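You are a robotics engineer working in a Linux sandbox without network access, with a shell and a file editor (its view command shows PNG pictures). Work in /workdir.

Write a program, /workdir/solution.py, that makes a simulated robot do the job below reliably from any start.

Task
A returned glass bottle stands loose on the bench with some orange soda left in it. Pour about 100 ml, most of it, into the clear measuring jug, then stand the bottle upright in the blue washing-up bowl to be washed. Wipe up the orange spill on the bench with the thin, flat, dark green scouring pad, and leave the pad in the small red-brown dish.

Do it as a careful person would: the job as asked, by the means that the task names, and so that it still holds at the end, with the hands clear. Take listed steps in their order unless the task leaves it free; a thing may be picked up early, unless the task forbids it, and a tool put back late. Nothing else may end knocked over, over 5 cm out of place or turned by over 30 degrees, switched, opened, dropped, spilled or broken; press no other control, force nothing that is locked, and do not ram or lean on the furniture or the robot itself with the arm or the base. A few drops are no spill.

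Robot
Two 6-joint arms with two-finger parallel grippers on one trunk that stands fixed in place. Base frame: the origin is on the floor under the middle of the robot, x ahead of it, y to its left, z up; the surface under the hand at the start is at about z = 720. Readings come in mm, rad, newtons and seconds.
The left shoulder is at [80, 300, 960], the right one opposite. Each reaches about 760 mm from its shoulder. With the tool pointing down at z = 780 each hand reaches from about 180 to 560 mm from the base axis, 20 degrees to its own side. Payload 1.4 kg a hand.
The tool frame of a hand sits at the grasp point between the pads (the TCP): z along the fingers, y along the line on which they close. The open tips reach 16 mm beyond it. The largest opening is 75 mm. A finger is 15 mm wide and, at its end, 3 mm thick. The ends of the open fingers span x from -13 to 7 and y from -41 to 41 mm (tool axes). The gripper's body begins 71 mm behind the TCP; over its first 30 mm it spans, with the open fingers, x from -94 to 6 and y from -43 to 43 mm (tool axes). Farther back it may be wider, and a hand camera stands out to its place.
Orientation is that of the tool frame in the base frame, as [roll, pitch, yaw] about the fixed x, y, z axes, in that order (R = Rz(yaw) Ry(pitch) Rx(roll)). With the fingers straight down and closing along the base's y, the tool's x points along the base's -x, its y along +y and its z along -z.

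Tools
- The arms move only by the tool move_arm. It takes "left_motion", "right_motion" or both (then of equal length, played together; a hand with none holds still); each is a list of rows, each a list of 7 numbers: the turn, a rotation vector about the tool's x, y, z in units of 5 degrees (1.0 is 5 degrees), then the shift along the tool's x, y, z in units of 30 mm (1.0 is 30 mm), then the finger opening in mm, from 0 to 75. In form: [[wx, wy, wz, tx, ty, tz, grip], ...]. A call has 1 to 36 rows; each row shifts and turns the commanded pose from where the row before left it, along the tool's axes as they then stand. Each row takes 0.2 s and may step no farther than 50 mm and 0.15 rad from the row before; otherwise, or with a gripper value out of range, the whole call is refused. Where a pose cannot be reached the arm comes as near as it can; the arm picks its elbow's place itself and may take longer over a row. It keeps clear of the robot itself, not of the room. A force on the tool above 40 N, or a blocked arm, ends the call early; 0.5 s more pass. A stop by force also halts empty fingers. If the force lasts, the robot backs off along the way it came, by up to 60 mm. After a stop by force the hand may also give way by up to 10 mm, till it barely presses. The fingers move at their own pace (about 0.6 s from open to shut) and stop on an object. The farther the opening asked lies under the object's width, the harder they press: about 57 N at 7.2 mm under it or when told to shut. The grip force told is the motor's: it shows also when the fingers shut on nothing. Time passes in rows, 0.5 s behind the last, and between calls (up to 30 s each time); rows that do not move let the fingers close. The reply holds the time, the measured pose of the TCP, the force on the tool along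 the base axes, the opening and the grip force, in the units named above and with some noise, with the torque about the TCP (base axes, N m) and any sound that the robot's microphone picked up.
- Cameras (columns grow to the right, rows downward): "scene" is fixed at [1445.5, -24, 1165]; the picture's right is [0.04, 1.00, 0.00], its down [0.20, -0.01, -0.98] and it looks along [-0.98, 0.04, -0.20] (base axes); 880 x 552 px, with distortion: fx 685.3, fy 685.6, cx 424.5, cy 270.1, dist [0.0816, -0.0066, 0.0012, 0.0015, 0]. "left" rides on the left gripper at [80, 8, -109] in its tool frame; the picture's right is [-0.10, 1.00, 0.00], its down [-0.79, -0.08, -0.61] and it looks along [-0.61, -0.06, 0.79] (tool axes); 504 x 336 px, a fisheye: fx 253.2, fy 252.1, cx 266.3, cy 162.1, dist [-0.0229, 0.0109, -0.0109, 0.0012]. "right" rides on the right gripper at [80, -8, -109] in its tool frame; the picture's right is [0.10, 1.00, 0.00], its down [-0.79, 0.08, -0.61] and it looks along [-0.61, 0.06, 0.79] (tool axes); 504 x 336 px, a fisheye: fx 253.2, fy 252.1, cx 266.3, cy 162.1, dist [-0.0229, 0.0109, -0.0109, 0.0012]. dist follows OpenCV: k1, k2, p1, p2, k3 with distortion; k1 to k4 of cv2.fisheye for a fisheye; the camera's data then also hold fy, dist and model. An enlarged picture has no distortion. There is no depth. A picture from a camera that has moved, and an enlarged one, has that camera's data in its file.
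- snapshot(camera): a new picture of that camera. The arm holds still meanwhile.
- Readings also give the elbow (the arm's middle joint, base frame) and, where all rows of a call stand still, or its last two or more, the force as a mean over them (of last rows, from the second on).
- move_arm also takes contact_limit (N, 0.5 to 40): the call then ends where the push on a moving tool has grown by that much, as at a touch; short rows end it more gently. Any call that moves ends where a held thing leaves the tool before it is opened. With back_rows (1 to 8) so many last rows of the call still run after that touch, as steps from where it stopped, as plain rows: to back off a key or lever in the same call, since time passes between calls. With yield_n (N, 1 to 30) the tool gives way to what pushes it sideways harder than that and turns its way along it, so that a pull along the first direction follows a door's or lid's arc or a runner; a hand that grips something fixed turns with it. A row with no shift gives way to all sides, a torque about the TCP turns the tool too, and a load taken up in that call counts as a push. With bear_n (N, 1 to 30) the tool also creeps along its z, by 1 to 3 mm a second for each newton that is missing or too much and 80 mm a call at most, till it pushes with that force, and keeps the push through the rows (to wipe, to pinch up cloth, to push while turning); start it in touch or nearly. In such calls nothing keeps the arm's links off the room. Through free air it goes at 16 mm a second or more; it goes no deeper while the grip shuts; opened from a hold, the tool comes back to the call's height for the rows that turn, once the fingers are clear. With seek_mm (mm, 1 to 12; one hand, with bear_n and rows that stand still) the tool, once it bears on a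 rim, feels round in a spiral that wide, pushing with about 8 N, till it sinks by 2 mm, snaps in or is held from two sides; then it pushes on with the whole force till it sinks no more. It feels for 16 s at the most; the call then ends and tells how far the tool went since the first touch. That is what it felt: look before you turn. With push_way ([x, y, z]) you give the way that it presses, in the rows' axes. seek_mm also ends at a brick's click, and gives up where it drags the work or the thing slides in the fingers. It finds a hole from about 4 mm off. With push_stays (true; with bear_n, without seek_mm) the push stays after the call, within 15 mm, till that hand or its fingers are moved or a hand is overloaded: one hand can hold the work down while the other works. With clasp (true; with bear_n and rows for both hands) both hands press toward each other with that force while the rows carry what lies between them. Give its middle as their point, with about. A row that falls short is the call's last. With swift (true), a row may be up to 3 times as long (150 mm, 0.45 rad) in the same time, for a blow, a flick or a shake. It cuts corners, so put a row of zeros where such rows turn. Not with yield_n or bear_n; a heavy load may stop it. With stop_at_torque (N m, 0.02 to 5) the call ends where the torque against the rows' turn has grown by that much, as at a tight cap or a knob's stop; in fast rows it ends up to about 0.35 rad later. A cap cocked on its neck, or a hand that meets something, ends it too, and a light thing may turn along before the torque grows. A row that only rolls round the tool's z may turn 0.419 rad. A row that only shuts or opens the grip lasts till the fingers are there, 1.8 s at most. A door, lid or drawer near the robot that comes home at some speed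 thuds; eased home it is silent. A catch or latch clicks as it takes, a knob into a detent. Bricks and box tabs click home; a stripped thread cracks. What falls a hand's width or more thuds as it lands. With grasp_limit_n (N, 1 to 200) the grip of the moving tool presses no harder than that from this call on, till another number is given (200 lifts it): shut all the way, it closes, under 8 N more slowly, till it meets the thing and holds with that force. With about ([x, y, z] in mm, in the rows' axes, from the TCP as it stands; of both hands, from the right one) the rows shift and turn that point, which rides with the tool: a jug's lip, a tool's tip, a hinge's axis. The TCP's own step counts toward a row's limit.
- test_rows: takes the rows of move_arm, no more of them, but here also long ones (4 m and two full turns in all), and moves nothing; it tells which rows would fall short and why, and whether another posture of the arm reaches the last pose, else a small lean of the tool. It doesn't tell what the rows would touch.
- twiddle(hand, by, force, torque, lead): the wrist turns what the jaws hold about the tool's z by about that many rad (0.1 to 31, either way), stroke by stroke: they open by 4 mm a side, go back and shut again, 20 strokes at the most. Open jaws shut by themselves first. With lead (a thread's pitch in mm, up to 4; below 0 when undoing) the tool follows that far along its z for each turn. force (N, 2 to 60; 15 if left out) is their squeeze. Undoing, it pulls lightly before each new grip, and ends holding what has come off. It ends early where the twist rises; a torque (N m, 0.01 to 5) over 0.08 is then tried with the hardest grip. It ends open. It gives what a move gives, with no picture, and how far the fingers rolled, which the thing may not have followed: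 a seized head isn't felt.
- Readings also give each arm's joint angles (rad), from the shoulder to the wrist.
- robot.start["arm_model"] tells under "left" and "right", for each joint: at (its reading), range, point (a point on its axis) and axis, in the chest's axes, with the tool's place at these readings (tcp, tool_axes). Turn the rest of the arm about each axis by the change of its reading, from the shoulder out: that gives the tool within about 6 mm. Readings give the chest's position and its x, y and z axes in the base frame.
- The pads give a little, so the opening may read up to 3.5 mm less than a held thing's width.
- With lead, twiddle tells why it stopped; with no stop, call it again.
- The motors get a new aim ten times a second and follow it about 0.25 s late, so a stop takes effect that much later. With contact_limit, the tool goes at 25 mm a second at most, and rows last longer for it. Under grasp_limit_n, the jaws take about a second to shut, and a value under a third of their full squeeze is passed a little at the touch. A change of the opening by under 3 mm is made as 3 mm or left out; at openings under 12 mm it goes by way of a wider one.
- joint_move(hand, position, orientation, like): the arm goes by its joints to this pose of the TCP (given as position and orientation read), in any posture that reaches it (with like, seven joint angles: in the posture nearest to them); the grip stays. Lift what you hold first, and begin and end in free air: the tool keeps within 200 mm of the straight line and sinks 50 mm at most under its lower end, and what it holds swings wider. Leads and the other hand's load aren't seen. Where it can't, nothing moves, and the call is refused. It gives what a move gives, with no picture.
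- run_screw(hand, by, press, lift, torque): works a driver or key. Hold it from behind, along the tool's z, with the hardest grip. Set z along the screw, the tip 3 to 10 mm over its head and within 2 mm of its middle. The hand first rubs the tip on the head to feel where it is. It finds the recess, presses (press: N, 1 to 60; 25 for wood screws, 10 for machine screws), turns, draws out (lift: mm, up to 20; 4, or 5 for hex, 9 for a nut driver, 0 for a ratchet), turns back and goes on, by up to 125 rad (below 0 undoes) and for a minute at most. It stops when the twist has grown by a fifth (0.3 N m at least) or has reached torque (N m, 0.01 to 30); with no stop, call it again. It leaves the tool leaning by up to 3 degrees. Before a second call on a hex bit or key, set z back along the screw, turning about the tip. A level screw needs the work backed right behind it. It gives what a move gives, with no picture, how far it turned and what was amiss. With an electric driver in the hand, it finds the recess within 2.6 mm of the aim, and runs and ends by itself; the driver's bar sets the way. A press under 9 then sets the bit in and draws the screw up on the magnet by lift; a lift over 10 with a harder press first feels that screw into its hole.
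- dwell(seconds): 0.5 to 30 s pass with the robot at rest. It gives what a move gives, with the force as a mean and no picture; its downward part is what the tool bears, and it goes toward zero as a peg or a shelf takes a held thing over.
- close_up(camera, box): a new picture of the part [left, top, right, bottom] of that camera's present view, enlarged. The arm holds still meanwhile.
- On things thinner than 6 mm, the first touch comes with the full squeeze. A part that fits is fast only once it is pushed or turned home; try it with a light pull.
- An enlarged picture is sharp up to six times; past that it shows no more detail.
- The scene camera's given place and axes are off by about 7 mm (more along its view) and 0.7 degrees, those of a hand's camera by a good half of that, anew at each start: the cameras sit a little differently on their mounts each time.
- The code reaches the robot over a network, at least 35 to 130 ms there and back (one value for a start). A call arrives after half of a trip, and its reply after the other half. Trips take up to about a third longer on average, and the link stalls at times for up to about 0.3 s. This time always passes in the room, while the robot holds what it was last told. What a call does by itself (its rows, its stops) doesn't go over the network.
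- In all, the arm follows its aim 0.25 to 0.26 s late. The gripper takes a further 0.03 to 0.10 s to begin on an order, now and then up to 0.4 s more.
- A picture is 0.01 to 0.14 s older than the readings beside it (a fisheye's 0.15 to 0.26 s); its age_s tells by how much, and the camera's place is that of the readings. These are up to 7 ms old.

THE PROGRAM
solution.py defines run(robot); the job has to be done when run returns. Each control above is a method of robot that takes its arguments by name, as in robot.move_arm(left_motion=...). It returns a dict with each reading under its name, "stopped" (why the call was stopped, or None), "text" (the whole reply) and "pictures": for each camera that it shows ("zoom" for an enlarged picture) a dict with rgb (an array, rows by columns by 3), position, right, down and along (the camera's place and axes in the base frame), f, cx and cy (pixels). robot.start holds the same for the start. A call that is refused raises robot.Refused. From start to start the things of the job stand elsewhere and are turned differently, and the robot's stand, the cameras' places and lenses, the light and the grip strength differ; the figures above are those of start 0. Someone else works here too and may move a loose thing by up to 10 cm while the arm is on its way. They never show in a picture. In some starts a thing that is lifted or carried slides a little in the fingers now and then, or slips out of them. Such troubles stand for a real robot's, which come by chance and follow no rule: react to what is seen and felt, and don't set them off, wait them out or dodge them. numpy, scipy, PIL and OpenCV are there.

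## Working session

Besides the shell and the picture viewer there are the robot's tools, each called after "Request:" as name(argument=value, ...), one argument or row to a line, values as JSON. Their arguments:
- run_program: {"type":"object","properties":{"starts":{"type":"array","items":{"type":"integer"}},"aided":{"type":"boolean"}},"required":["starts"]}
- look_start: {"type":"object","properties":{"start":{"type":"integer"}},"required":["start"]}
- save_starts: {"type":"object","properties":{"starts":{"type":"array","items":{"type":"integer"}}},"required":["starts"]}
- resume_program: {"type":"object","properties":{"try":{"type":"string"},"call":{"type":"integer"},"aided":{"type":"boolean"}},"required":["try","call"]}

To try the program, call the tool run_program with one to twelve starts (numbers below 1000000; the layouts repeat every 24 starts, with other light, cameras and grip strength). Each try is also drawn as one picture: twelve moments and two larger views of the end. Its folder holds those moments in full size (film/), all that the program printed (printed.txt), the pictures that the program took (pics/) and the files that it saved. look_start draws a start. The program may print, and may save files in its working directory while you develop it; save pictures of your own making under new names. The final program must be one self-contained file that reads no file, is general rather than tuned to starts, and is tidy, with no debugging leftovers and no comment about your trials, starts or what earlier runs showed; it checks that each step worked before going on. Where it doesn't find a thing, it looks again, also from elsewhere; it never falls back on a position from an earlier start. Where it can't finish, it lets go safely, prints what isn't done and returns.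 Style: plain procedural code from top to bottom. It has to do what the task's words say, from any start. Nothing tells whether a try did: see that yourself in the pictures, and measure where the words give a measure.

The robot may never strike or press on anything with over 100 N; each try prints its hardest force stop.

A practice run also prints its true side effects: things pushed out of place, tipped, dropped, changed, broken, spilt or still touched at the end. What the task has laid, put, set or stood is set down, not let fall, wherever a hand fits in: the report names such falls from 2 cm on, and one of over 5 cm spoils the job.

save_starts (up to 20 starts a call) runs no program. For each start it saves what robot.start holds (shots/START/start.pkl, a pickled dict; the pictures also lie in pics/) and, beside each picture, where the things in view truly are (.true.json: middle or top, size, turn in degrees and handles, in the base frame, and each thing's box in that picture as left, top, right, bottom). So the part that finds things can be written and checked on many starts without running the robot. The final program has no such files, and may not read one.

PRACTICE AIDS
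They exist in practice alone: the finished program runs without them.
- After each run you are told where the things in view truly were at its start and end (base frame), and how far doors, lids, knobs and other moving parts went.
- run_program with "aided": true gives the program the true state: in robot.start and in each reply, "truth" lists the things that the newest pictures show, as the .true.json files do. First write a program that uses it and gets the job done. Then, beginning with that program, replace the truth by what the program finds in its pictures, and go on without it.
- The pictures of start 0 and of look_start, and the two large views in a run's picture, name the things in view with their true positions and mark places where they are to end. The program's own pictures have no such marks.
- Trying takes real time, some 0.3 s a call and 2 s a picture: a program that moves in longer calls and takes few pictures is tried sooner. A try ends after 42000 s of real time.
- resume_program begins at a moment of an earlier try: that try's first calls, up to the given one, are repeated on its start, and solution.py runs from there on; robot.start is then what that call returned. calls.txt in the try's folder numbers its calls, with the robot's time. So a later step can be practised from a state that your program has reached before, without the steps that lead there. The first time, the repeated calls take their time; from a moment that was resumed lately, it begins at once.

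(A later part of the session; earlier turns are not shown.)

View /workdir/dev/m.png

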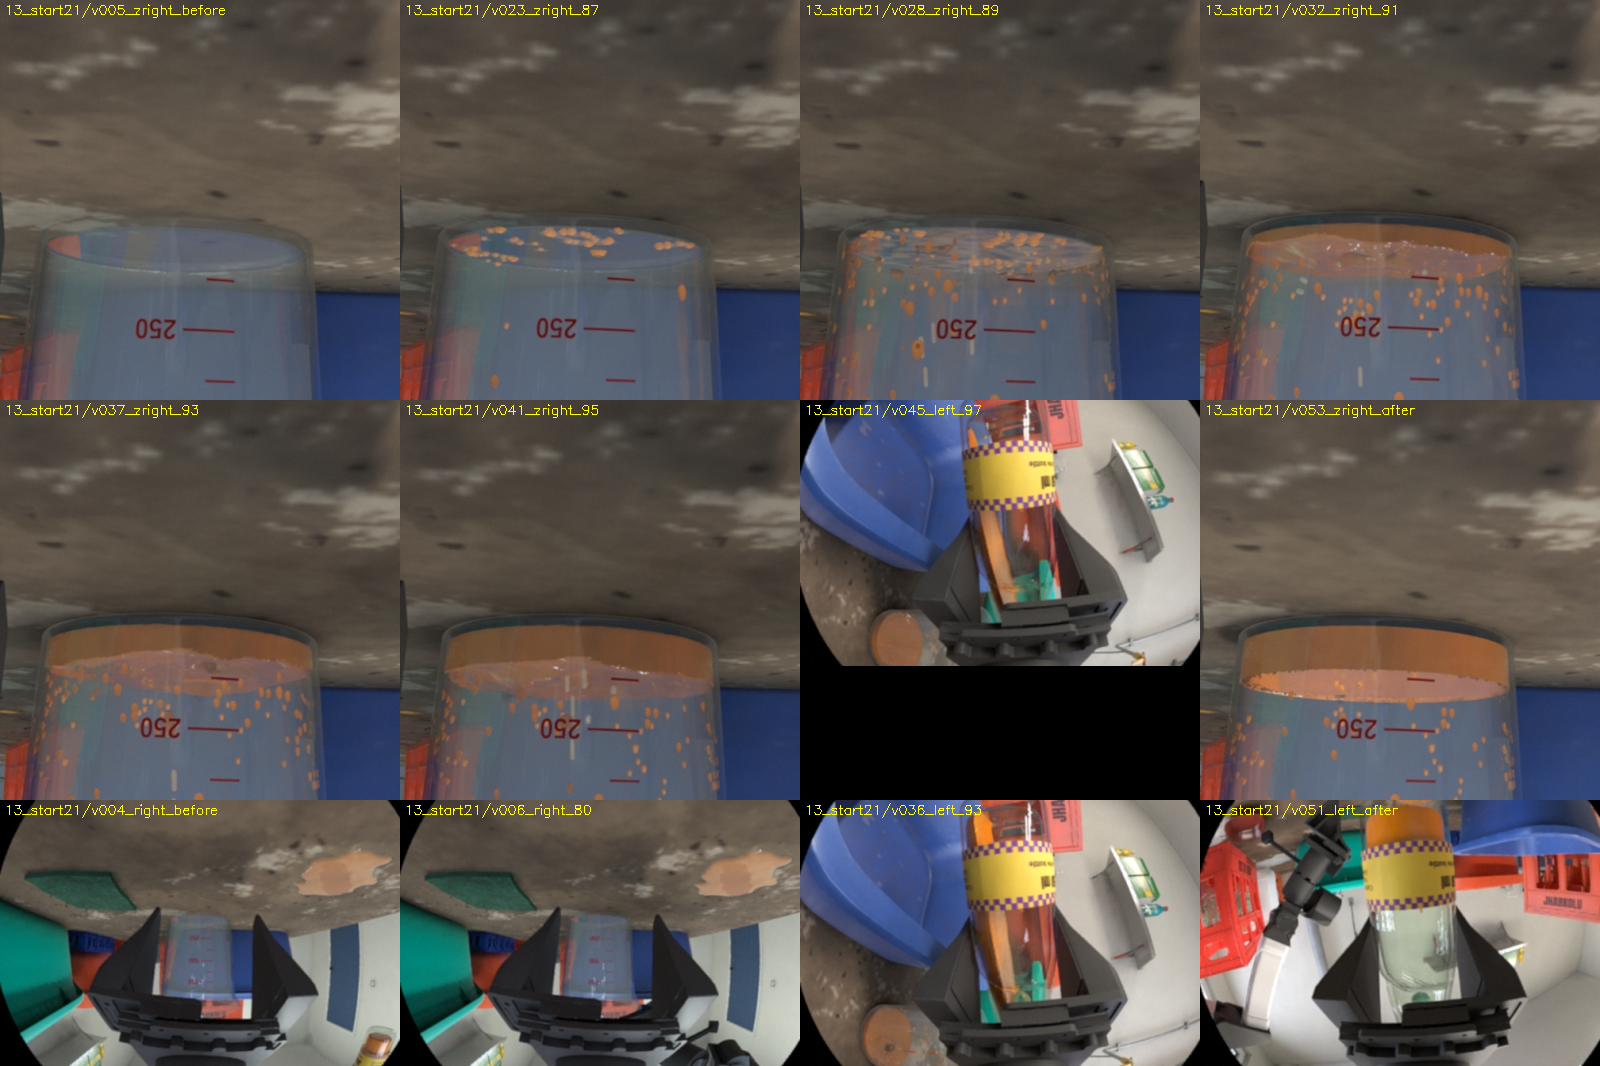

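```bash
cd /workdir; wc -l src/*.py dev/*.py; cat exp.sh last.sh
```

```text
  175 src/arm.py
  174 src/arm_old.py
  196 src/camera.py
   44 src/camera_old.py
   36 src/devtools.py
   40 src/head.py
   13 src/head_old.py
  114 src/things.py
  102 dev/base.py
   16 dev/c1.py
   12 dev/c10.py
   14 dev/c11.py
   29 dev/c12.py
   15 dev/c13.py
   10 dev/c14.py
    8 dev/c15.py
   52 dev/c2.py
   46 dev/c3.py
   27 dev/c4.py
   22 dev/c5.py
   17 dev/c6.py
   20 dev/c7.py
   28 dev/c8.py
   23 dev/c9.py
   25 dev/e1.py
   21 dev/e2.py
   29 dev/e3.py
   32 dev/e4.py
   13 dev/e5.py
   28 dev/e6.py
   28 dev/e7.py
   32 dev/kin.py
    5 dev/lag.py
   35 dev/lib.py
   20 dev/mont.py
   17 dev/t1.py
   29 dev/t2.py
   10 dev/t3.py
   17 dev/tab.py
 1574 total
#!/bin/bash
# build an experiment: exp.sh file.py
cd /workdir; cat src/head.py src/devtools.py src/arm.py src/camera.py src/things.py "$@" > solution.py; python3 -m py_compile solution.py
#!/bin/bash
# show dev log of the newest run (or given dir), shortened
d=${1:-$(ls -d /workdir/runs/* | sort -V | tail -1)}; echo $d
grep -v "pic v" $d/dev.txt | sed -E 's/ gf=[0-9.]+//; s/ +/ /g' | cut -c1-${2:-260}
```

```bash
cd /workdir; cat src/head.py src/arm.py
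```

```text
import cv2
import numpy as np
from scipy.optimize import least_squares
from scipy.spatial.distance import cdist
from scipy.spatial.transform import Rotation

UP = np.array([0.0, 0.0, 1.0])
BENCH = 720.0
OPEN = 75.0
JOINTS = [0, 1, 3, 4, 5, 6]
STIFFNESS = np.array([80, 80, 80, 10, 10, 10.0])
TRIM_LIMIT = np.array([0.02, 0.05, 0.05, 0.07, 0.04, 0.04])
ELBOW_STRAIGHT = 0.3
FINGER = np.array([[-13, -3, 17], [8, -3, 17], [8, 6, 17], [12, -3, -60], [12, 27, -60], [-40, -3, -60], [-40, 36, -60.0]])
BENCH_COLOUR = np.array([1.0, 0.827, 0.694])
MATCH_NOISE = 0.004
FIRST_SPREAD = np.array([0.08, 0.08, 0.08, 10, 10, 10])
LATER_SPREAD = np.array([0.02, 0.02, 0.02, 6, 6, 6])
state = {}

# Outlines as (length, width, corner radius, height) from the foot up; colours as ranges of hue and
# saturation; reach as the circle (x, y, radius) in which the arms can work with the thing.
THINGS = {
    "bottle": dict(levels=[(47, 47, 23.5, 10), (53, 53, 26.5, 40), (51, 51, 25.5, 81)],
                   colour=((5, 32), (150, 255)), reach=(450, 100, 330), shown=0.7, rating=0.3),
    "jug": dict(levels=[(94, 94, 47, 0), (122, 122, 61, 145)], colour=((-30, 150), (0, 50)),
                reach=(650, 0, 230), shown=0.3, rating=0.6, **{"not": ((4, 24), (51, 130))}),
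    "bowl": dict(levels=[(250, 220, 50, 0), (345, 300, 75, 150)],
                 colour=((103, 125), (70, 255)), reach=(700, 250, 300), shown=0.5, rating=0.5),
    "pad": dict(levels=[(123, 88, 2, 0), (123, 88, 2, 5)],
                colour=((45, 84), (40, 170)), reach=(500, -150, 380), shown=0.7, rating=0.6),
    "dish": dict(levels=[(120, 62, 28, 0), (167, 94, 40, 30)],
                 colour=((-12, 7), (90, 215)), reach=(420, -250, 280), shown=0.6, rating=0.5),
}

# Where the hands first look from: (azimuth, pitch, position).
SURVEY = {
    "left": [(-35, 80, (380, 280, 1000)), (-25, 62, (400, 200, 1020)), (-5, 52, (470, 260, 1030))],
    "right": [(-20, 88, (420, -190, 960)), (30, 80, (430, -200, 970)), (30, 63, (490, -200, 950))],
}
# ---------------------------------------------------------------- arm model

def turn(vector):
    """Rotation matrix of a rotation vector."""
    return cv2.Rodrigues(np.asarray(vector, float))[0]


def turn_between(first, second):
    """Rotation vector (base axes) that takes one orientation to another."""
    return Rotation.from_matrix(second @ first.T).as_rotvec()


def heading(degrees):
    return np.array([np.cos(np.radians(degrees)), np.sin(np.radians(degrees)), 0.0])


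def at_height(point, z):
    return np.array([point[0], point[1], z], float)


def pointing(azimuth, pitch):
    """Tool orientation: fingers along this azimuth, pitched down, closing level."""
    along = heading(azimuth) * np.cos(np.radians(pitch)) - UP * np.sin(np.radians(pitch))
    across = heading(azimuth + 90)
    return np.column_stack([np.cross(across, along), across, along])


def bearing(hand, point):
    """Azimuth of a point as seen from the arm's first joint."""
    foot = state[hand]["model"]["point"][0]
    return np.degrees(np.arctan2(point[1] - foot[1], point[0] - foot[0]))


def forward(hand, q):
    """Tool orientation, position and Jacobian at these joint angles."""
    model = state[hand]["model"]
    R, shift = np.eye(3), np.zeros(3)
    axes, points = [], []
    for axis, point, angle in zip(model["axis"], model["point"], q - model["at"]):
        axes.append(R @ axis)
        points.append(R @ point + shift)
        step = turn(axis * angle)
        shift = shift + R @ (point - step @ point)
        R = R @ step
    p = R @ model["tcp"] + shift
    axes = np.array(axes)
    return R @ model["tool"], p, np.vstack([np.cross(axes, p - np.array(points)).T, axes.T])


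def inverse(hand, R, p, q):
    """Joint angles near q for a pose, and by how many mm they miss it."""
    low, high = state[hand]["model"]["range"].T
    weight = np.array([1, 1, 1, 300, 300, 300.0])
    for _ in range(40):
        R_now, p_now, jacobian = forward(hand, q)
        miss = np.r_[p - p_now, turn_between(R_now, R)] * weight
        if np.linalg.norm(miss) < 0.02:
            break
        A = jacobian * weight[:, None]
        step = np.linalg.solve(A.T @ A + 40 * np.eye(6), A.T @ miss)
        A = A * ~(((q <= low) & (step < 0)) | ((q >= high) & (step > 0)))
        step = np.linalg.solve(A.T @ A + 40 * np.eye(6), A.T @ miss)
        q = np.clip(q + step * min(1, 0.3 / (np.abs(step).max() + 1e-9)), low, high)
        if np.abs(step).max() < 1e-5:
            break
    return q, np.linalg.norm(miss)


def read_pose(hand):
    reply = state["reply"]
    R = Rotation.from_euler("xyz", reply[hand + "_orientation"]).as_matrix()
    return R, np.array(reply[hand + "_position"], float)


def read_joints(hand):
    return np.array(state["reply"][hand + "_joint angles"])[JOINTS]


def tool_pose(hand):
    """Where the tool truly is: the reading, and the error that the hand's last picture showed."""
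    R, p = read_pose(hand)
    return R @ turn(state[hand]["error"][:3]), p + state[hand]["error"][3:]


def opening(hand):
    return state["reply"][hand + "_grip_width"]


def set_up(robot):
    state.clear()
    state.update(robot=robot, reply=robot.start, map=[])
    chest = np.array(robot.start["chest position"])
    for hand in ("left", "right"):
        given = robot.start["arm_model"][hand]
        model = {key: np.array(given[key], float)[JOINTS] for key in ("at", "range", "point", "axis")}
        model["axis"] /= np.linalg.norm(model["axis"], axis=1, keepdims=True)
        model["point"] += chest
        model["tcp"] = given["tcp"] + chest
        model["tool"] = Rotation.from_matrix(np.array(given["tool_axes"]).T).as_matrix()
        model["range"][2, 0] = ELBOW_STRAIGHT
        R, p = read_pose(hand)
        state[hand] = dict(model=model, sent=(R, p), goal=(R, p), grip=OPEN, force=np.zeros(3),
                           trim=np.zeros(6), error=np.zeros(6), balance=1.0)


# ------------------------------------------------------------------- moving

def command_for(hand, R, p, force, q):
    """The pose to command so that the soft arm, under this outer force, rests at (R, p)."""
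    arm = state[hand]
    q, _ = inverse(hand, R @ turn(-arm["error"][:3]), p - arm["error"][3:], q)
    sag = forward(hand, q)[2][:3].T @ force / 1000 / STIFFNESS
    R_sent, p_sent, _ = forward(hand, np.clip(q - sag + arm["trim"], *arm["model"]["range"].T))
    return R_sent, p_sent, q


def move(hand, poses, step=25.0, swing=0.1, grip=None, force=None, ramp=0, rest=0, **options):
    """Go through the poses in straight lines.

    force is the outer force on the tool (a load's weight, the bench's push) that the arm is to
    bear; a change of it is spread over the first ramp rows, or else over the whole way.
    Returns why the move was stopped, or None.
    """
    arm = state[hand]
    arm["grip"] = arm["grip"] if grip is None else grip
    R0, p0 = arm["goal"]
    path = [(R0, p0)] * ramp
    for R1, p1 in poses:
        spin = turn_between(R0, R1)
        count = int(max(1, np.ceil(np.linalg.norm(p1 - p0) / step), np.ceil(np.linalg.norm(spin) / swing)))
        path += [(turn(spin * k / count) @ R0, p0 + (p1 - p0) * k / count) for k in range(1, count + 1)]
        R0, p0 = R1, p1
    before = arm["force"]
    arm["force"] = before if force is None else np.asarray(force, float)
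    q, rows, sent = read_joints(hand), [], []
    R0, p0 = arm["sent"]
    for k, (R, p) in enumerate(path):
        share = min(1, (k + 1) / (ramp or len(path)))
        R1, p1, q = command_for(hand, R, p, before + share * (arm["force"] - before), q)
        spin, shift = turn_between(R0, R1), p1 - p0
        count = int(max(1, np.ceil(np.linalg.norm(shift) / 45), np.ceil(np.linalg.norm(spin) / 0.14)))
        for _ in range(count):
            rows.append([*np.degrees(R0.T @ spin / count) / 5, *(R0.T @ shift / count / 30), arm["grip"]])
            R0, p0 = turn(spin / count) @ R0, p0 + shift / count
            sent.append((R0, p0))
    rows += [[0, 0, 0, 0, 0, 0, arm["grip"]]] * rest
    sent += [(R0, p0)] * rest
    arm["goal"] = path[-1] if path else arm["goal"]
    for k in range(0, len(rows), 36):
        batch = [[float(value) for value in row] for row in rows[k:k + 36]]
        reply = state["reply"] = state["robot"].move_arm(**{hand + "_motion": batch}, **options)
        arm["sent"] = sent[k + len(batch) - 1]
        log_move(hand, reply)  # DEV
        if reply["stopped"]:
            arm["goal"], arm["trim"] = tool_pose(hand), np.zeros(6)
            arm["sent"] = command_for(hand, *arm["goal"], np.minimum(arm["force"], 0), read_joints(hand))[:2]
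            return reply["stopped"]
    return None


def settle(hand, within=2.5, tries=3):
    """Take up what the joints' friction leaves between the goal and the reading."""
    arm = state[hand]
    for _ in range(tries):
        R, p = tool_pose(hand)
        R_goal, p_goal = arm["goal"]
        miss = np.r_[p_goal - p, turn_between(R, R_goal)]
        if np.linalg.norm(miss[:3]) < within and np.linalg.norm(miss[3:]) < within / 200:
            return
        q = read_joints(hand)
        R_model, p_model, _ = forward(hand, q)
        wanted, _ = inverse(hand, turn(miss[3:]) @ R_model, p_model + miss[:3], q)
        arm["trim"] = np.clip(arm["trim"] + wanted - q, -TRIM_LIMIT, TRIM_LIMIT)
        move(hand, [arm["goal"]], rest=1)
```

```bash
cd /workdir; cat src/camera.py src/things.py src/devtools.py
```

```text
# ------------------------------------------------------------------ cameras

def project(picture, points):
    """Pixels of points given in the base frame."""
    d = np.asarray(points, float) - picture["position"]
    x, y, z = d @ picture["right"], d @ picture["down"], d @ picture["along"]
    if picture.get("model") == "fisheye":
        radius = np.hypot(x, y) + 1e-9
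        angle = np.arctan2(radius, z)
        scale = angle * np.polyval([*picture["dist"][::-1], 1], np.minimum(angle, 1.3) ** 2) / radius
    else:
        scale = 1 / np.maximum(z, 1e-3)
    return np.stack([picture["f"] * x * scale + picture["cx"],
                     picture.get("fy", picture["f"]) * y * scale + picture["cy"]], -1)


def rays(picture, pixels):
    """Unit directions in the base frame of these pixels."""
    pixels = np.asarray(pixels, float)
    x = (pixels[..., 0] - picture["cx"]) / picture["f"]
    y = (pixels[..., 1] - picture["cy"]) / picture.get("fy", picture["f"])
    z = np.ones_like(x)
    if picture.get("model") == "fisheye":
        radius = angle = np.hypot(x, y) + 1e-9
        for _ in range(6):
            angle = radius / np.polyval([*picture["dist"][::-1], 1], np.minimum(angle, 1.3) ** 2)
        x, y, z = x * np.sin(angle) / radius, y * np.sin(angle) / radius, np.cos(angle)
    d = x[..., None] * picture["right"] + y[..., None] * picture["down"] + z[..., None] * picture["along"]
    return d / np.linalg.norm(d, axis=-1, keepdims=True)


def on_level(picture, pixels, z):
    """Where the rays of these pixels meet the level plane at height z."""
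    d = rays(picture, pixels)
    reach = (z - picture["position"][2]) / np.minimum(d[..., 2], -1e-3)
    return picture["position"] + reach[..., None] * d


def resample(view, image, points):
    """What an image of this view shows at these points of the base frame."""
    pixels = project(view, points).astype(np.float32)
    return cv2.remap(image, pixels[..., 0], pixels[..., 1], cv2.INTER_LINEAR)


def facing(view, point, span, size=240):
    """An upright pinhole view from the same place, centred on a point and span mm wide there."""
    distance = np.linalg.norm(point - view["position"])
    along = (point - view["position"]) / distance
    right = np.cross(along, UP) / np.hypot(along[0], along[1])
    new = dict(position=view["position"], right=right, down=np.cross(along, right), along=along,
               f=size * distance / span, cx=size / 2, cy=size / 2)
    points = view["position"] + rays(new, np.indices((size, size)).T)
    new.update(rgb=resample(view, view["rgb"], points), free=resample(view, view["free"], points))
    return new


def silhouette(view, points):
    """Mask of the convex outline of these points."""
    mask = np.zeros(view["rgb"].shape[:2], np.uint8)
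    pixels = np.clip(project(view, points), -2000, 2000)
    cv2.fillConvexPoly(mask, cv2.convexHull((pixels * 16).astype(np.int32)), 1, shift=4)
    return mask > 0


def grown(mask, pixels):
    disc = cv2.getStructuringElement(cv2.MORPH_ELLIPSE, (2 * pixels + 1, 2 * pixels + 1))
    return cv2.dilate(mask.astype(np.uint8), disc) > 0


def blobs(mask, least):
    """The connected parts of a mask with at least so many pixels, the largest first."""
    count, labels, stats, _ = cv2.connectedComponentsWithStats(mask.astype(np.uint8))
    areas = stats[:, cv2.CC_STAT_AREA]
    return [labels == k for k in 1 + np.argsort(-areas[1:]) if areas[k] >= least]


def pixels_of(mask):
    return np.argwhere(mask)[:, ::-1]


def make_view(hand, picture):
    """A hand camera's picture with its true place and with what the gripper leaves free of it."""
    R, p = read_pose(hand)
    free = np.ones(picture["rgb"].shape[:2], bool)
    if picture.get("model") == "fisheye":
        rows, columns = np.indices(free.shape)
        free = (rows < 238) & (np.hypot(columns - picture["cx"], rows - picture["cy"]) < 245)
    for side in (-1, 1):
        finger = (FINGER + [0, opening(hand) / 2, 0]) * [1, side, 1]
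        free &= ~silhouette(picture, p + finger @ R.T)
    view = dict(picture, hand=hand, tool=(R, p), free=free.astype(np.float32),
                rgb=np.clip(picture["rgb"] * state[hand]["balance"], 0, 255).astype(np.uint8),
                mount=(R.T @ Rotation.from_matrix(camera_axes(picture)).as_matrix(), R.T @ (picture["position"] - p)))
    place_view(view, state[hand]["error"])
    return view


def camera_axes(view):
    return np.column_stack([view["right"], view["down"], view["along"]])


def place_view(view, error):
    """Set a view's place for this error of the tool's reading: a turn in its own axes and a shift."""
    R = view["tool"][0] @ turn(error[:3])
    view["position"] = view["tool"][1] + error[3:] + R @ view["mount"][1]
    view["right"], view["down"], view["along"] = (R @ view["mount"][0]).T
    view["error"] = error


def colours(view):
    """Hue (red at 0, from -30 to 150), saturation and brightness."""
    hue, saturation, brightness = cv2.split(cv2.cvtColor(cv2.GaussianBlur(view["rgb"], (3, 3), 0), cv2.COLOR_RGB2HSV))
    return (hue.astype(int) + 30) % 180 - 30, saturation, brightness


def coloured(view, hues, saturations):
    hue, saturation, _ = colours(view)
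    return ((hue >= hues[0]) & (hue <= hues[1]) & (saturation >= saturations[0]) & (saturation <= saturations[1])
            & (view["free"] > 0.9))


def bench_grid(low, high, cell):
    x, y = np.meshgrid(np.arange(low[0], high[0], cell), np.arange(low[1], high[1], cell), indexing="ij")
    return np.dstack([x, y, np.full_like(x, BENCH, dtype=float)])


# -------------------------------------------------------------- calibration

def bench_marks(view):
    """Spots in the bench's worn top: their places, descriptors and rays in the camera's own axes."""
    grid = bench_grid((200, -520), (900, 330), 1.5)
    plain = ~grown(~coloured(view, (-30, 150), (0, 135)), 3)
    offset = grid - view["position"]
    distance = np.linalg.norm(offset, axis=2)
    usable = ((resample(view, plain.astype(np.float32), grid) > 0.9) & (-offset[..., 2] > 0.25 * distance)
              & (offset @ view["along"] > 0.4 * distance))
    grey = cv2.cvtColor(resample(view, view["rgb"], grid), cv2.COLOR_RGB2GRAY)
    sift = cv2.SIFT_create(contrastThreshold=0.008)
    spots = {spot.pt: cv2.KeyPoint(*spot.pt, spot.size, 0, spot.response, spot.octave)
             for spot in sift.detect(grey, usable.astype(np.uint8)) if spot.size > 2.5}
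    if len(spots) < 12:
        return None
    spots, looks = sift.compute(grey, list(spots.values()))
    places = grid[0, 0] + 1.5 * np.array([(spot.pt[1], spot.pt[0], 0) for spot in spots])
    return places, looks, (places - view["position"]) @ camera_axes(view)


def shared_marks(first, second):
    """The rays of both views to some spots that both show, or None."""
    if first["marks"] is None or second["marks"] is None:
        return None
    (places1, looks1, rays1), (places2, looks2, rays2) = first["marks"], second["marks"]
    unlike = cdist(looks1, looks2) + 1000 * (cdist(places1, places2) > 110)
    own, other = np.arange(len(places1)), unlike.argmin(1)
    best = np.sort(unlike, axis=1)
    sure = (unlike.argmin(0)[other] == own) & (best[:, 0] < 0.85 * best[:, 1]) & (best[:, 0] < 330)
    own, other = own[sure], other[sure]
    if len(own) < 12:
        return None
    _, agree = cv2.findHomography(places1[own, :2], places2[other, :2], cv2.RANSAC, 3.0)
    if agree is None or agree.sum() < 12:
        return None
    chosen = np.flatnonzero(agree)[::int(np.ceil(agree.sum() / 40))]
    return rays1[own[chosen]], rays2[other[chosen]]


def disagreement(first, second, rays1, rays2):
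    """By what angles the two views miss each other's spots on the bench."""
    d1, d2 = rays1 @ camera_axes(first).T, rays2 @ camera_axes(second).T
    d1 *= (BENCH - first["position"][2]) / np.minimum(d1[:, 2:], -1.0)
    d2 *= (BENCH - second["position"][2]) / np.minimum(d2[:, 2:], -1.0)
    gap = first["position"] + d1 - second["position"] - d2
    squares = [(d * d).sum(1, keepdims=True) for d in (d1, d2)]
    return np.ravel([(gap - d * (gap * d).sum(1, keepdims=True) / square) / np.sqrt(square)
                     for d, square in zip((d1, d2), squares)])


def calibrate(views, spread):
    """Place these views so that they agree about the bench's top, with each other and with the map.
    The hands take over the errors found. Returns how many pairs of views there were to go by."""
    for view in views:
        view["marks"] = bench_marks(view)
    pairs = [(view, other, shared_marks(view, other))
             for k, view in enumerate(views) for other in state["map"] + views[:k]]
    pairs = [(view, other, *shared) for view, other, shared in pairs if shared]
    expected = np.array([view["error"] for view in views])

    def misfit(x):
        for view, error in zip(views, expected + x.reshape(-1, 6) * spread):
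            place_view(view, error)
        return np.concatenate([x, *(np.arcsinh(disagreement(*pair) / MATCH_NOISE) for pair in pairs)])

    misfit(least_squares(misfit, np.zeros(expected.size), max_nfev=25).x)
    for view in views:
        state[view["hand"]]["error"] = view["error"]
    return len(pairs)

# ----------------------------------------------------------- finding things

def rounded_box(length, width, radius, height):
    """Points round a level rectangle with rounded corners; a circle where the radius allows no more."""
    angles = np.radians(np.arange(5, 360, 10))
    circle = np.column_stack([np.cos(angles), np.sin(angles)])
    flat = circle * radius + np.sign(circle) * [length / 2 - radius, width / 2 - radius]
    return np.column_stack([flat, np.full(len(flat), height)])


def shape_of(name):
    return np.vstack([rounded_box(*level) for level in THINGS[name]["levels"]])


def placed(shape, pose):
    """The points of a shape that stands on the bench at pose = (x, y, yaw in degrees)."""
    return shape @ turn(UP * np.radians(pose[2])).T + at_height(pose, BENCH)


def evidence_for(name, view):
    """Per pixel: 1 where it has the thing's colour, -1 where it can't be the thing, else 0."""
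    own = coloured(view, *THINGS[name]["colour"])
    other = coloured(view, *THINGS[name].get("not", ((-30, 150), (0, 255))))
    return np.where(own, 1, -other.astype(int))


def fit_outline(name, view, guess):
    """Shift and turn a thing's outline till it covers its colour best. Returns its pose and a rating."""
    shape = shape_of(name)
    radius = np.linalg.norm(shape - shape.mean(0), axis=1).max()
    near = facing(view, at_height(guess, BENCH + shape[:, 2].mean()), 3.6 * radius)
    evidence = evidence_for(name, near)
    is_round = np.ptp(shape[:, 0]) - np.ptp(shape[:, 1]) < 1
    moves = np.diag([1, 1, 60 / radius])[:2 if is_round else 3]

    def cover(pose):
        return evidence[silhouette(near, placed(shape, pose))].sum()

    pose = max((np.r_[guess[:2], yaw] for yaw in range(0, 1 if is_round else 180, 15)), key=cover)
    for step in (24, 12, 6, 3, 1.5, 0.7):
        for _ in range(8):
            best = max([pose, *(pose + step * moves), *(pose - step * moves)], key=cover)
            if best is pose:
                break
            pose = best
    inside = silhouette(near, placed(shape, pose))
    around = grown(inside, 10) & ~grown(inside, 3)
    shown = np.abs(evidence[inside]).mean() if inside.any() else 0
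    if shown < THINGS[name]["shown"] or not evidence[around].any():
        return pose, 0
    return pose, evidence[inside].sum() / np.abs(evidence[inside]).sum() - (evidence[around] > 0).mean()


def find(name, views, near=None):
    """The pose (x, y, yaw) of a thing on the bench, or None where no view shows it well."""
    height = BENCH + shape_of(name)[:, 2].mean()
    best, best_rating = None, THINGS[name]["rating"]
    for view in views:
        patches = blobs(grown(~grown(~coloured(view, *THINGS[name]["colour"]), 2), 4), 150)[:6]
        guesses = [on_level(view, pixels_of(patch).mean(0), height) for patch in patches]
        for guess in guesses + ([] if near is None else [near]):
            if np.linalg.norm(guess[:2] - THINGS[name]["reach"][:2]) > THINGS[name]["reach"][2]:
                continue
            pose, rating = fit_outline(name, view, guess)
            state.setdefault("ratings", []).append((name, pose, rating))  # DEV
            if rating > best_rating and (near is None or np.linalg.norm((pose - near)[:2]) < 160):
                best, best_rating = pose, rating
    log_find(name, best, best_rating)  # DEV
    return best


def wet_places(view, centre, radius):
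    """Points, one to 4 square mm, where the view shows soda on the bench round this centre."""
    grid = bench_grid(centre[:2] - radius, centre[:2] + radius, 2.0)
    top = dict(rgb=resample(view, view["rgb"], grid), free=resample(view, view["free"], grid))
    wet = coloured(top, (9, 19), (105, 185))
    return grid[wet]


# ------------------------------------------------------------------ looking

def snapshot(hand):
    reply = state["robot"].snapshot(camera=hand)
    keep(reply, hand)  # DEV
    return make_view(hand, reply["pictures"][hand])


def look(hand):
    """A new view, placed by the bench's marks; this also tells the hand where it truly is."""
    view = snapshot(hand)
    pairs = calibrate([view], LATER_SPREAD)
    dlog("   look", hand, pairs, np.degrees(view["error"][:3]), view["error"][3:])  # DEV
    return view


def survey():
    """Look over the bench with both hands and make the map that later views are placed by."""
    views = {hand: [make_view(hand, state["robot"].start["pictures"][hand])] for hand in SURVEY}
    for hand, stations in SURVEY.items():
        R, p = state[hand]["goal"]
        if hand == "left":
            move(hand, [(R, at_height(p, 985))])
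        for azimuth, pitch, place in stations:
            move(hand, [(pointing(azimuth, pitch), np.array(place, float))], rest=2)
            views[hand].append(snapshot(hand))
        bench = np.vstack([view["rgb"][coloured(view, (4, 24), (40, 140))] for view in views[hand]])
        gains = BENCH_COLOUR / np.median(bench, axis=0)
        state[hand]["balance"] = gains / gains.max()
        for view in views[hand]:
            view["rgb"] = (view["rgb"] * state[hand]["balance"]).astype(np.uint8)
    pairs = calibrate(views["left"] + views["right"], FIRST_SPREAD)
    dlog("survey", pairs, *[np.r_[np.degrees(state[h]["error"][:3]), state[h]["error"][3:]] for h in views])  # DEV
    state["map"] = views["left"] + views["right"]
import pickle, sys
np.set_printoptions(precision=2,suppress=True,linewidth=190)
_D={'n':0,'log':[]}
def dlog(*a):
    with open('dev.txt','a') as f: print(*a,file=f)
def tr(name,r=None):
    for t in (r or state['reply']).get('truth',[]):
        if t['name']==name: return t
def brief(t):
    if t is None: return ''
    return f"{t['centre']} tilt {t.get('tilt')} yaw {t.get('yaw')} {t.get('own_corners','')} {t.get('lies_open','')}"
def log_move(hand,r):
    R,p=tool_pose(hand); Rg,pg=state[hand]['goal']
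    extra=[l[:220] for l in r['text'].split('\n') if not any(l.startswith(a) for a in ('left_','right_','time','chest','left joints','right joints','truth'))]
    dq=read_joints(hand)-inverse(hand,*state[hand]['sent'],read_joints(hand))[0]
    f=lambda v,n=0:' '.join(f'{x:.{n}f}' for x in v)
    extra=[e for e in extra if not e.startswith('stops so far')]
    dlog(f"t={r['time']} {hand[0]} p={f(p)} err={f(p-pg)} / {f(np.degrees(turn_between(Rg,R)),1)} j4={dq[3]:.3f} q3={read_joints(hand)[2]:.2f} F={f(r[hand+'_ft_force'])} w={r[hand+'_grip_width']}",extra or '',brief(tr(_D.get('watch','spare bottle'),r)))
def keep(r,name):
    _D['n']+=1
    pickle.dump({**state['reply'],**r,'errors':{h:state[h]['error'] for h in('left','right')},'balance':{h:state[h]['balance'] for h in('left','right')}},open(f"v{_D['n']:03d}_{name}.pkl",'wb'))
    dlog(f"   pic v{_D['n']:03d}_{name}")
    return r
def snap(cam,name=''): return keep(state['robot'].snapshot(camera=cam),cam+name)
def zoom(cam,box,name=''): return keep(state['robot'].close_up(camera=cam,box=[int(b) for b in box]),'z'+cam+name)
def truth(name): return tr(name,state['robot'].start)
def jug_axis(t):
    a=np.radians(t['yaw']); return np.r_[np.array(t['centre'][:2])-18.5*np.array([np.cos(a),np.sin(a)]),720.]
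def zoom_scene(P,half,name=''):
    u,v=project(state['robot'].start['pictures']['scene'],P)
    u=np.clip(u,half*1.6,880-half*1.6); v=np.clip(v,half,552-half)
    return zoom('scene',[u-half*1.6,v-half,u+half*1.6,v+half],name)
TRUE={'bottle':'spare bottle','jug':'measuring jug','bowl':'washing up bowl','pad':'scouring pad','dish':'soap dish'}
def log_find(name,pose,rating):
    t=tr(TRUE[name]); tp=None if t is None else (jug_axis(t)[:2] if name=='jug' else np.array(t['centre'][:2]))
    dlog('   find',name,pose,round(rating,2),'' if tp is None else f"true {tp} {t.get('yaw')}")
```

```bash
cd /workdir; cat dev/e4.py dev/e7.py dev/lib.py
```

```text
def run(robot):
    import time
    set_up(robot); state['scene']=robot.start['pictures']['scene']
    b=np.array(truth('spare bottle')['centre']); j=jug_axis(truth('measuring jug'))
    az=bearing('left',b); phi=22; hg=92
    G=at_height(b,720+hg); R=pointing(az,phi)
    zoom_scene(at_height(b,834),85,'_before')
    move('left',[(pointing(0,90),np.array([380,300,950.])),(pointing(az,40),G-70*heading(az)+120*UP),(pointing(az,25),G-55*heading(az)+50*UP)])
    move('left',[(R,G)],step=12); settle('left')
    move('left',[],grip=0,rest=4)
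    snap('left','_before'); zoom('left',[140,0,340,200],'_before')
    move('left',[(R,G+100*UP),(pointing(az,30),G+190*UP)],step=15,force=[0,0,-5.4],ramp=5)
    a2=45; O=j-170*heading(a2)+50*UP
    move('right',[(pointing(0,90),np.array([400,-300,920.])),(pointing(a2,45),O+100*UP),(pointing(a2,42),O)]); settle('right')
    snap('right','_before'); zoom_at('right',j+15*UP,55,'_before')
    pa=0; h=228-hg
    def pour(th,mouth):
        T=turn(heading(pa)*np.radians(th)); return T@pointing(pa,phi), mouth-h*T@UP
    M=j+232*UP
    R1,p1=pour(80,M)
    move('left',[(pour(30,M)[0],at_height(p1-110*heading(0),1010)),(pour(65,M)[0],at_height(p1-50*heading(0),980)),(pour(76,M)[0],at_height(p1,945)),(R1,p1)],step=15,swing=0.06); settle('left')
    snap('right','_80'); snap('left','_80'); zoom_scene(j+130*UP,120,'_80')
    for th in range(81,100):
        R,p=state['left']['goal']; ax=p+R@[-43,0,0]; T=turn(R[:,2]*np.radians(1))
        move('left',[(T@R,ax+T@(p-ax))],rest=4)
        dlog('th',th,time.time()%10000)
        snap('left',f'_{th}'); zoom_at('right',j+15*UP,55,f'_{th}')
        if th%4==0: zoom_scene(j+130*UP,120,f'_{th}')
    move('left',[(R1,p1)],swing=0.06)
    move('left',[(pour(65,M)[0],at_height(p1-50*heading(0),980)),(pour(30,M)[0],at_height(p1-110*heading(0),1010)),(pointing(az,phi),G+150*UP)],step=15,swing=0.06,force=[0,0,-4.4],rest=10)
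    snap('left','_after'); zoom('left',[140,0,340,200],'_after'); zoom_at('right',j+15*UP,55,'_after')
    zoom_scene(at_height(b,834+150),85,'_after'); zoom_scene(j+60*UP,70,'_after')
def run(robot):
    set_up(robot); _D['watch']='scouring pad'
    survey()
    pad=find('pad',state['map']); dish=find('dish',state['map'])
    wet=wet_places(state['map'][-1],np.array([490,-60,720.]),130); S=np.median(wet,0); dlog('spill',S,len(wet)*4,wet.min(0),wet.max(0))
    az=bearing('right',pad); R=pointing(az,48); P=at_height(pad,720)
    move('right',[(pointing(az,56),P+130*UP-70*heading(az))],rest=2); pad=find('pad',[look('right')],pad); P=at_height(pad,720)
    move('right',[(R,P+60*UP-35*heading(az))]); settle('right'); pad=find('pad',[look('right')],pad); P=at_height(pad,720)
    move('right',[(R,P+35*UP-12*heading(az))]); settle('right')
    move('right',[(R,P+20*UP-10*heading(az))],step=6,rest=2)
    move('right',[],force=[0,0,6],ramp=4,rest=2); zoom_scene(P,50,'_press')
    move('right',[],grip=0,rest=3); zoom_scene(P,50,'_shut')
    move('right',[(R,P+80*UP-40*heading(az))],force=[0,0,0],ramp=3,step=10,rest=2); look('right')
    az=bearing('right',S); R=pointing(az,58); f=heading(az); side=heading(az+90)
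    watch=(pointing(az,75),S+170*UP-25*f)
    def check(n):
        move('right',[watch],force=[0,0,0],rest=2); v=look('right'); w=wet_places(v,S,120); dlog('wet',n,len(w)*4); zoom_scene(S,50,'_'+n)
    check('before')
    # dab
    move('right',[(R,S+50*UP)]); settle('right')
    move('right',[(R,S+20*UP)],step=6); move('right',[],force=[0,0,4],ramp=3,rest=5); zoom_scene(S,50,'_dab')
    move('right',[(R,S+70*UP)],force=[0,0,0],step=10); check('dab')
    move('right',[(R,S+50*UP+45*f)]); move('right',[(R,S+20*UP+45*f)],step=6); move('right',[],force=[0,0,4],ramp=3)
    move('right',[(R,S+20*UP-45*f)],step=8); zoom_scene(S,50,'_stroke')
    move('right',[(R,S+70*UP-45*f)],force=[0,0,0],step=10); check('stroke')
    move('right',[(R,S+50*UP+30*f)]); move('right',[(R,S+20*UP+30*f)],step=6); move('right',[],force=[0,0,4],ramp=3)
    move('right',[(R,S+20*UP+35*heading(az+a)) for a in range(0,721,30)],step=10); zoom_scene(S,50,'_circle')
    move('right',[(R,S+70*UP+30*f)],force=[0,0,0],step=10); check('circle')
import pickle,json,glob,sys,os
exec(open('/workdir/src/head.py').read()); exec(open('/workdir/src/arm.py').read()); exec(open('/workdir/src/camera.py').read())
np.set_printoptions(precision=1,suppress=True,linewidth=190)
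def moved(pic,w,t):
    T=turn(w); return {**pic,'position':np.array(pic['position'])+t,**{k:T@np.array(pic[k]) for k in('right','down','along')}}
def ring(c,r,z,n=36):
    a=np.linspace(0,2*np.pi,n,endpoint=False); return np.c_[c[0]+r*np.cos(a),c[1]+r*np.sin(a),np.full(n,z)]
def rrect(c,yaw,L,W,r,z,n=10):
    out=[]
    for k,(sx,sy) in enumerate([(1,1),(-1,1),(-1,-1),(1,-1)]):
        a=np.linspace(0,np.pi/2,n)+k*np.pi/2
        out.append(np.c_[sx*(L/2-r)+r*np.cos(a),sy*(W/2-r)+r*np.sin(a)])
    p=np.vstack(out); return at_height(c,z)+p[:,:1]*heading(yaw)+p[:,1:]*heading(yaw+90)
def load_run(d,pat='v*.pkl'):
    out=[]
    for f in sorted(glob.glob(d+'/'+pat)):
        r=pickle.load(open(f,'rb')); cam,pic=list(r['pictures'].items())[0]
        name=os.path.basename(f)[:-4]; hand='left' if 'left' in name else 'right' if 'right' in name else 'scene'
        out.append(dict(name=name,hand=hand,pic=pic,r=r))
    return out
class Fake:
    def __init__(s,n): s.start=pickle.load(open(f'/workdir/shots/{n}/start.pkl','rb'))
def setup_start(n): set_up(Fake(n))
def things(n):
    T={}
    for f in glob.glob(f'/workdir/shots/{n}/pics/*.true.json'):
        for t in json.load(open(f))['things']: T[t['name']]=t
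    return T
def jug_axis(t):
    a=np.radians(t['yaw']); return np.r_[np.array(t['centre'][:2])-18.5*np.array([np.cos(a),np.sin(a)]),720.]
sys.path.insert(0,'/workdir/dev'); from mont import mont

def dlog(*a): pass
def log_find(*a): pass
def keep(*a): pass
```

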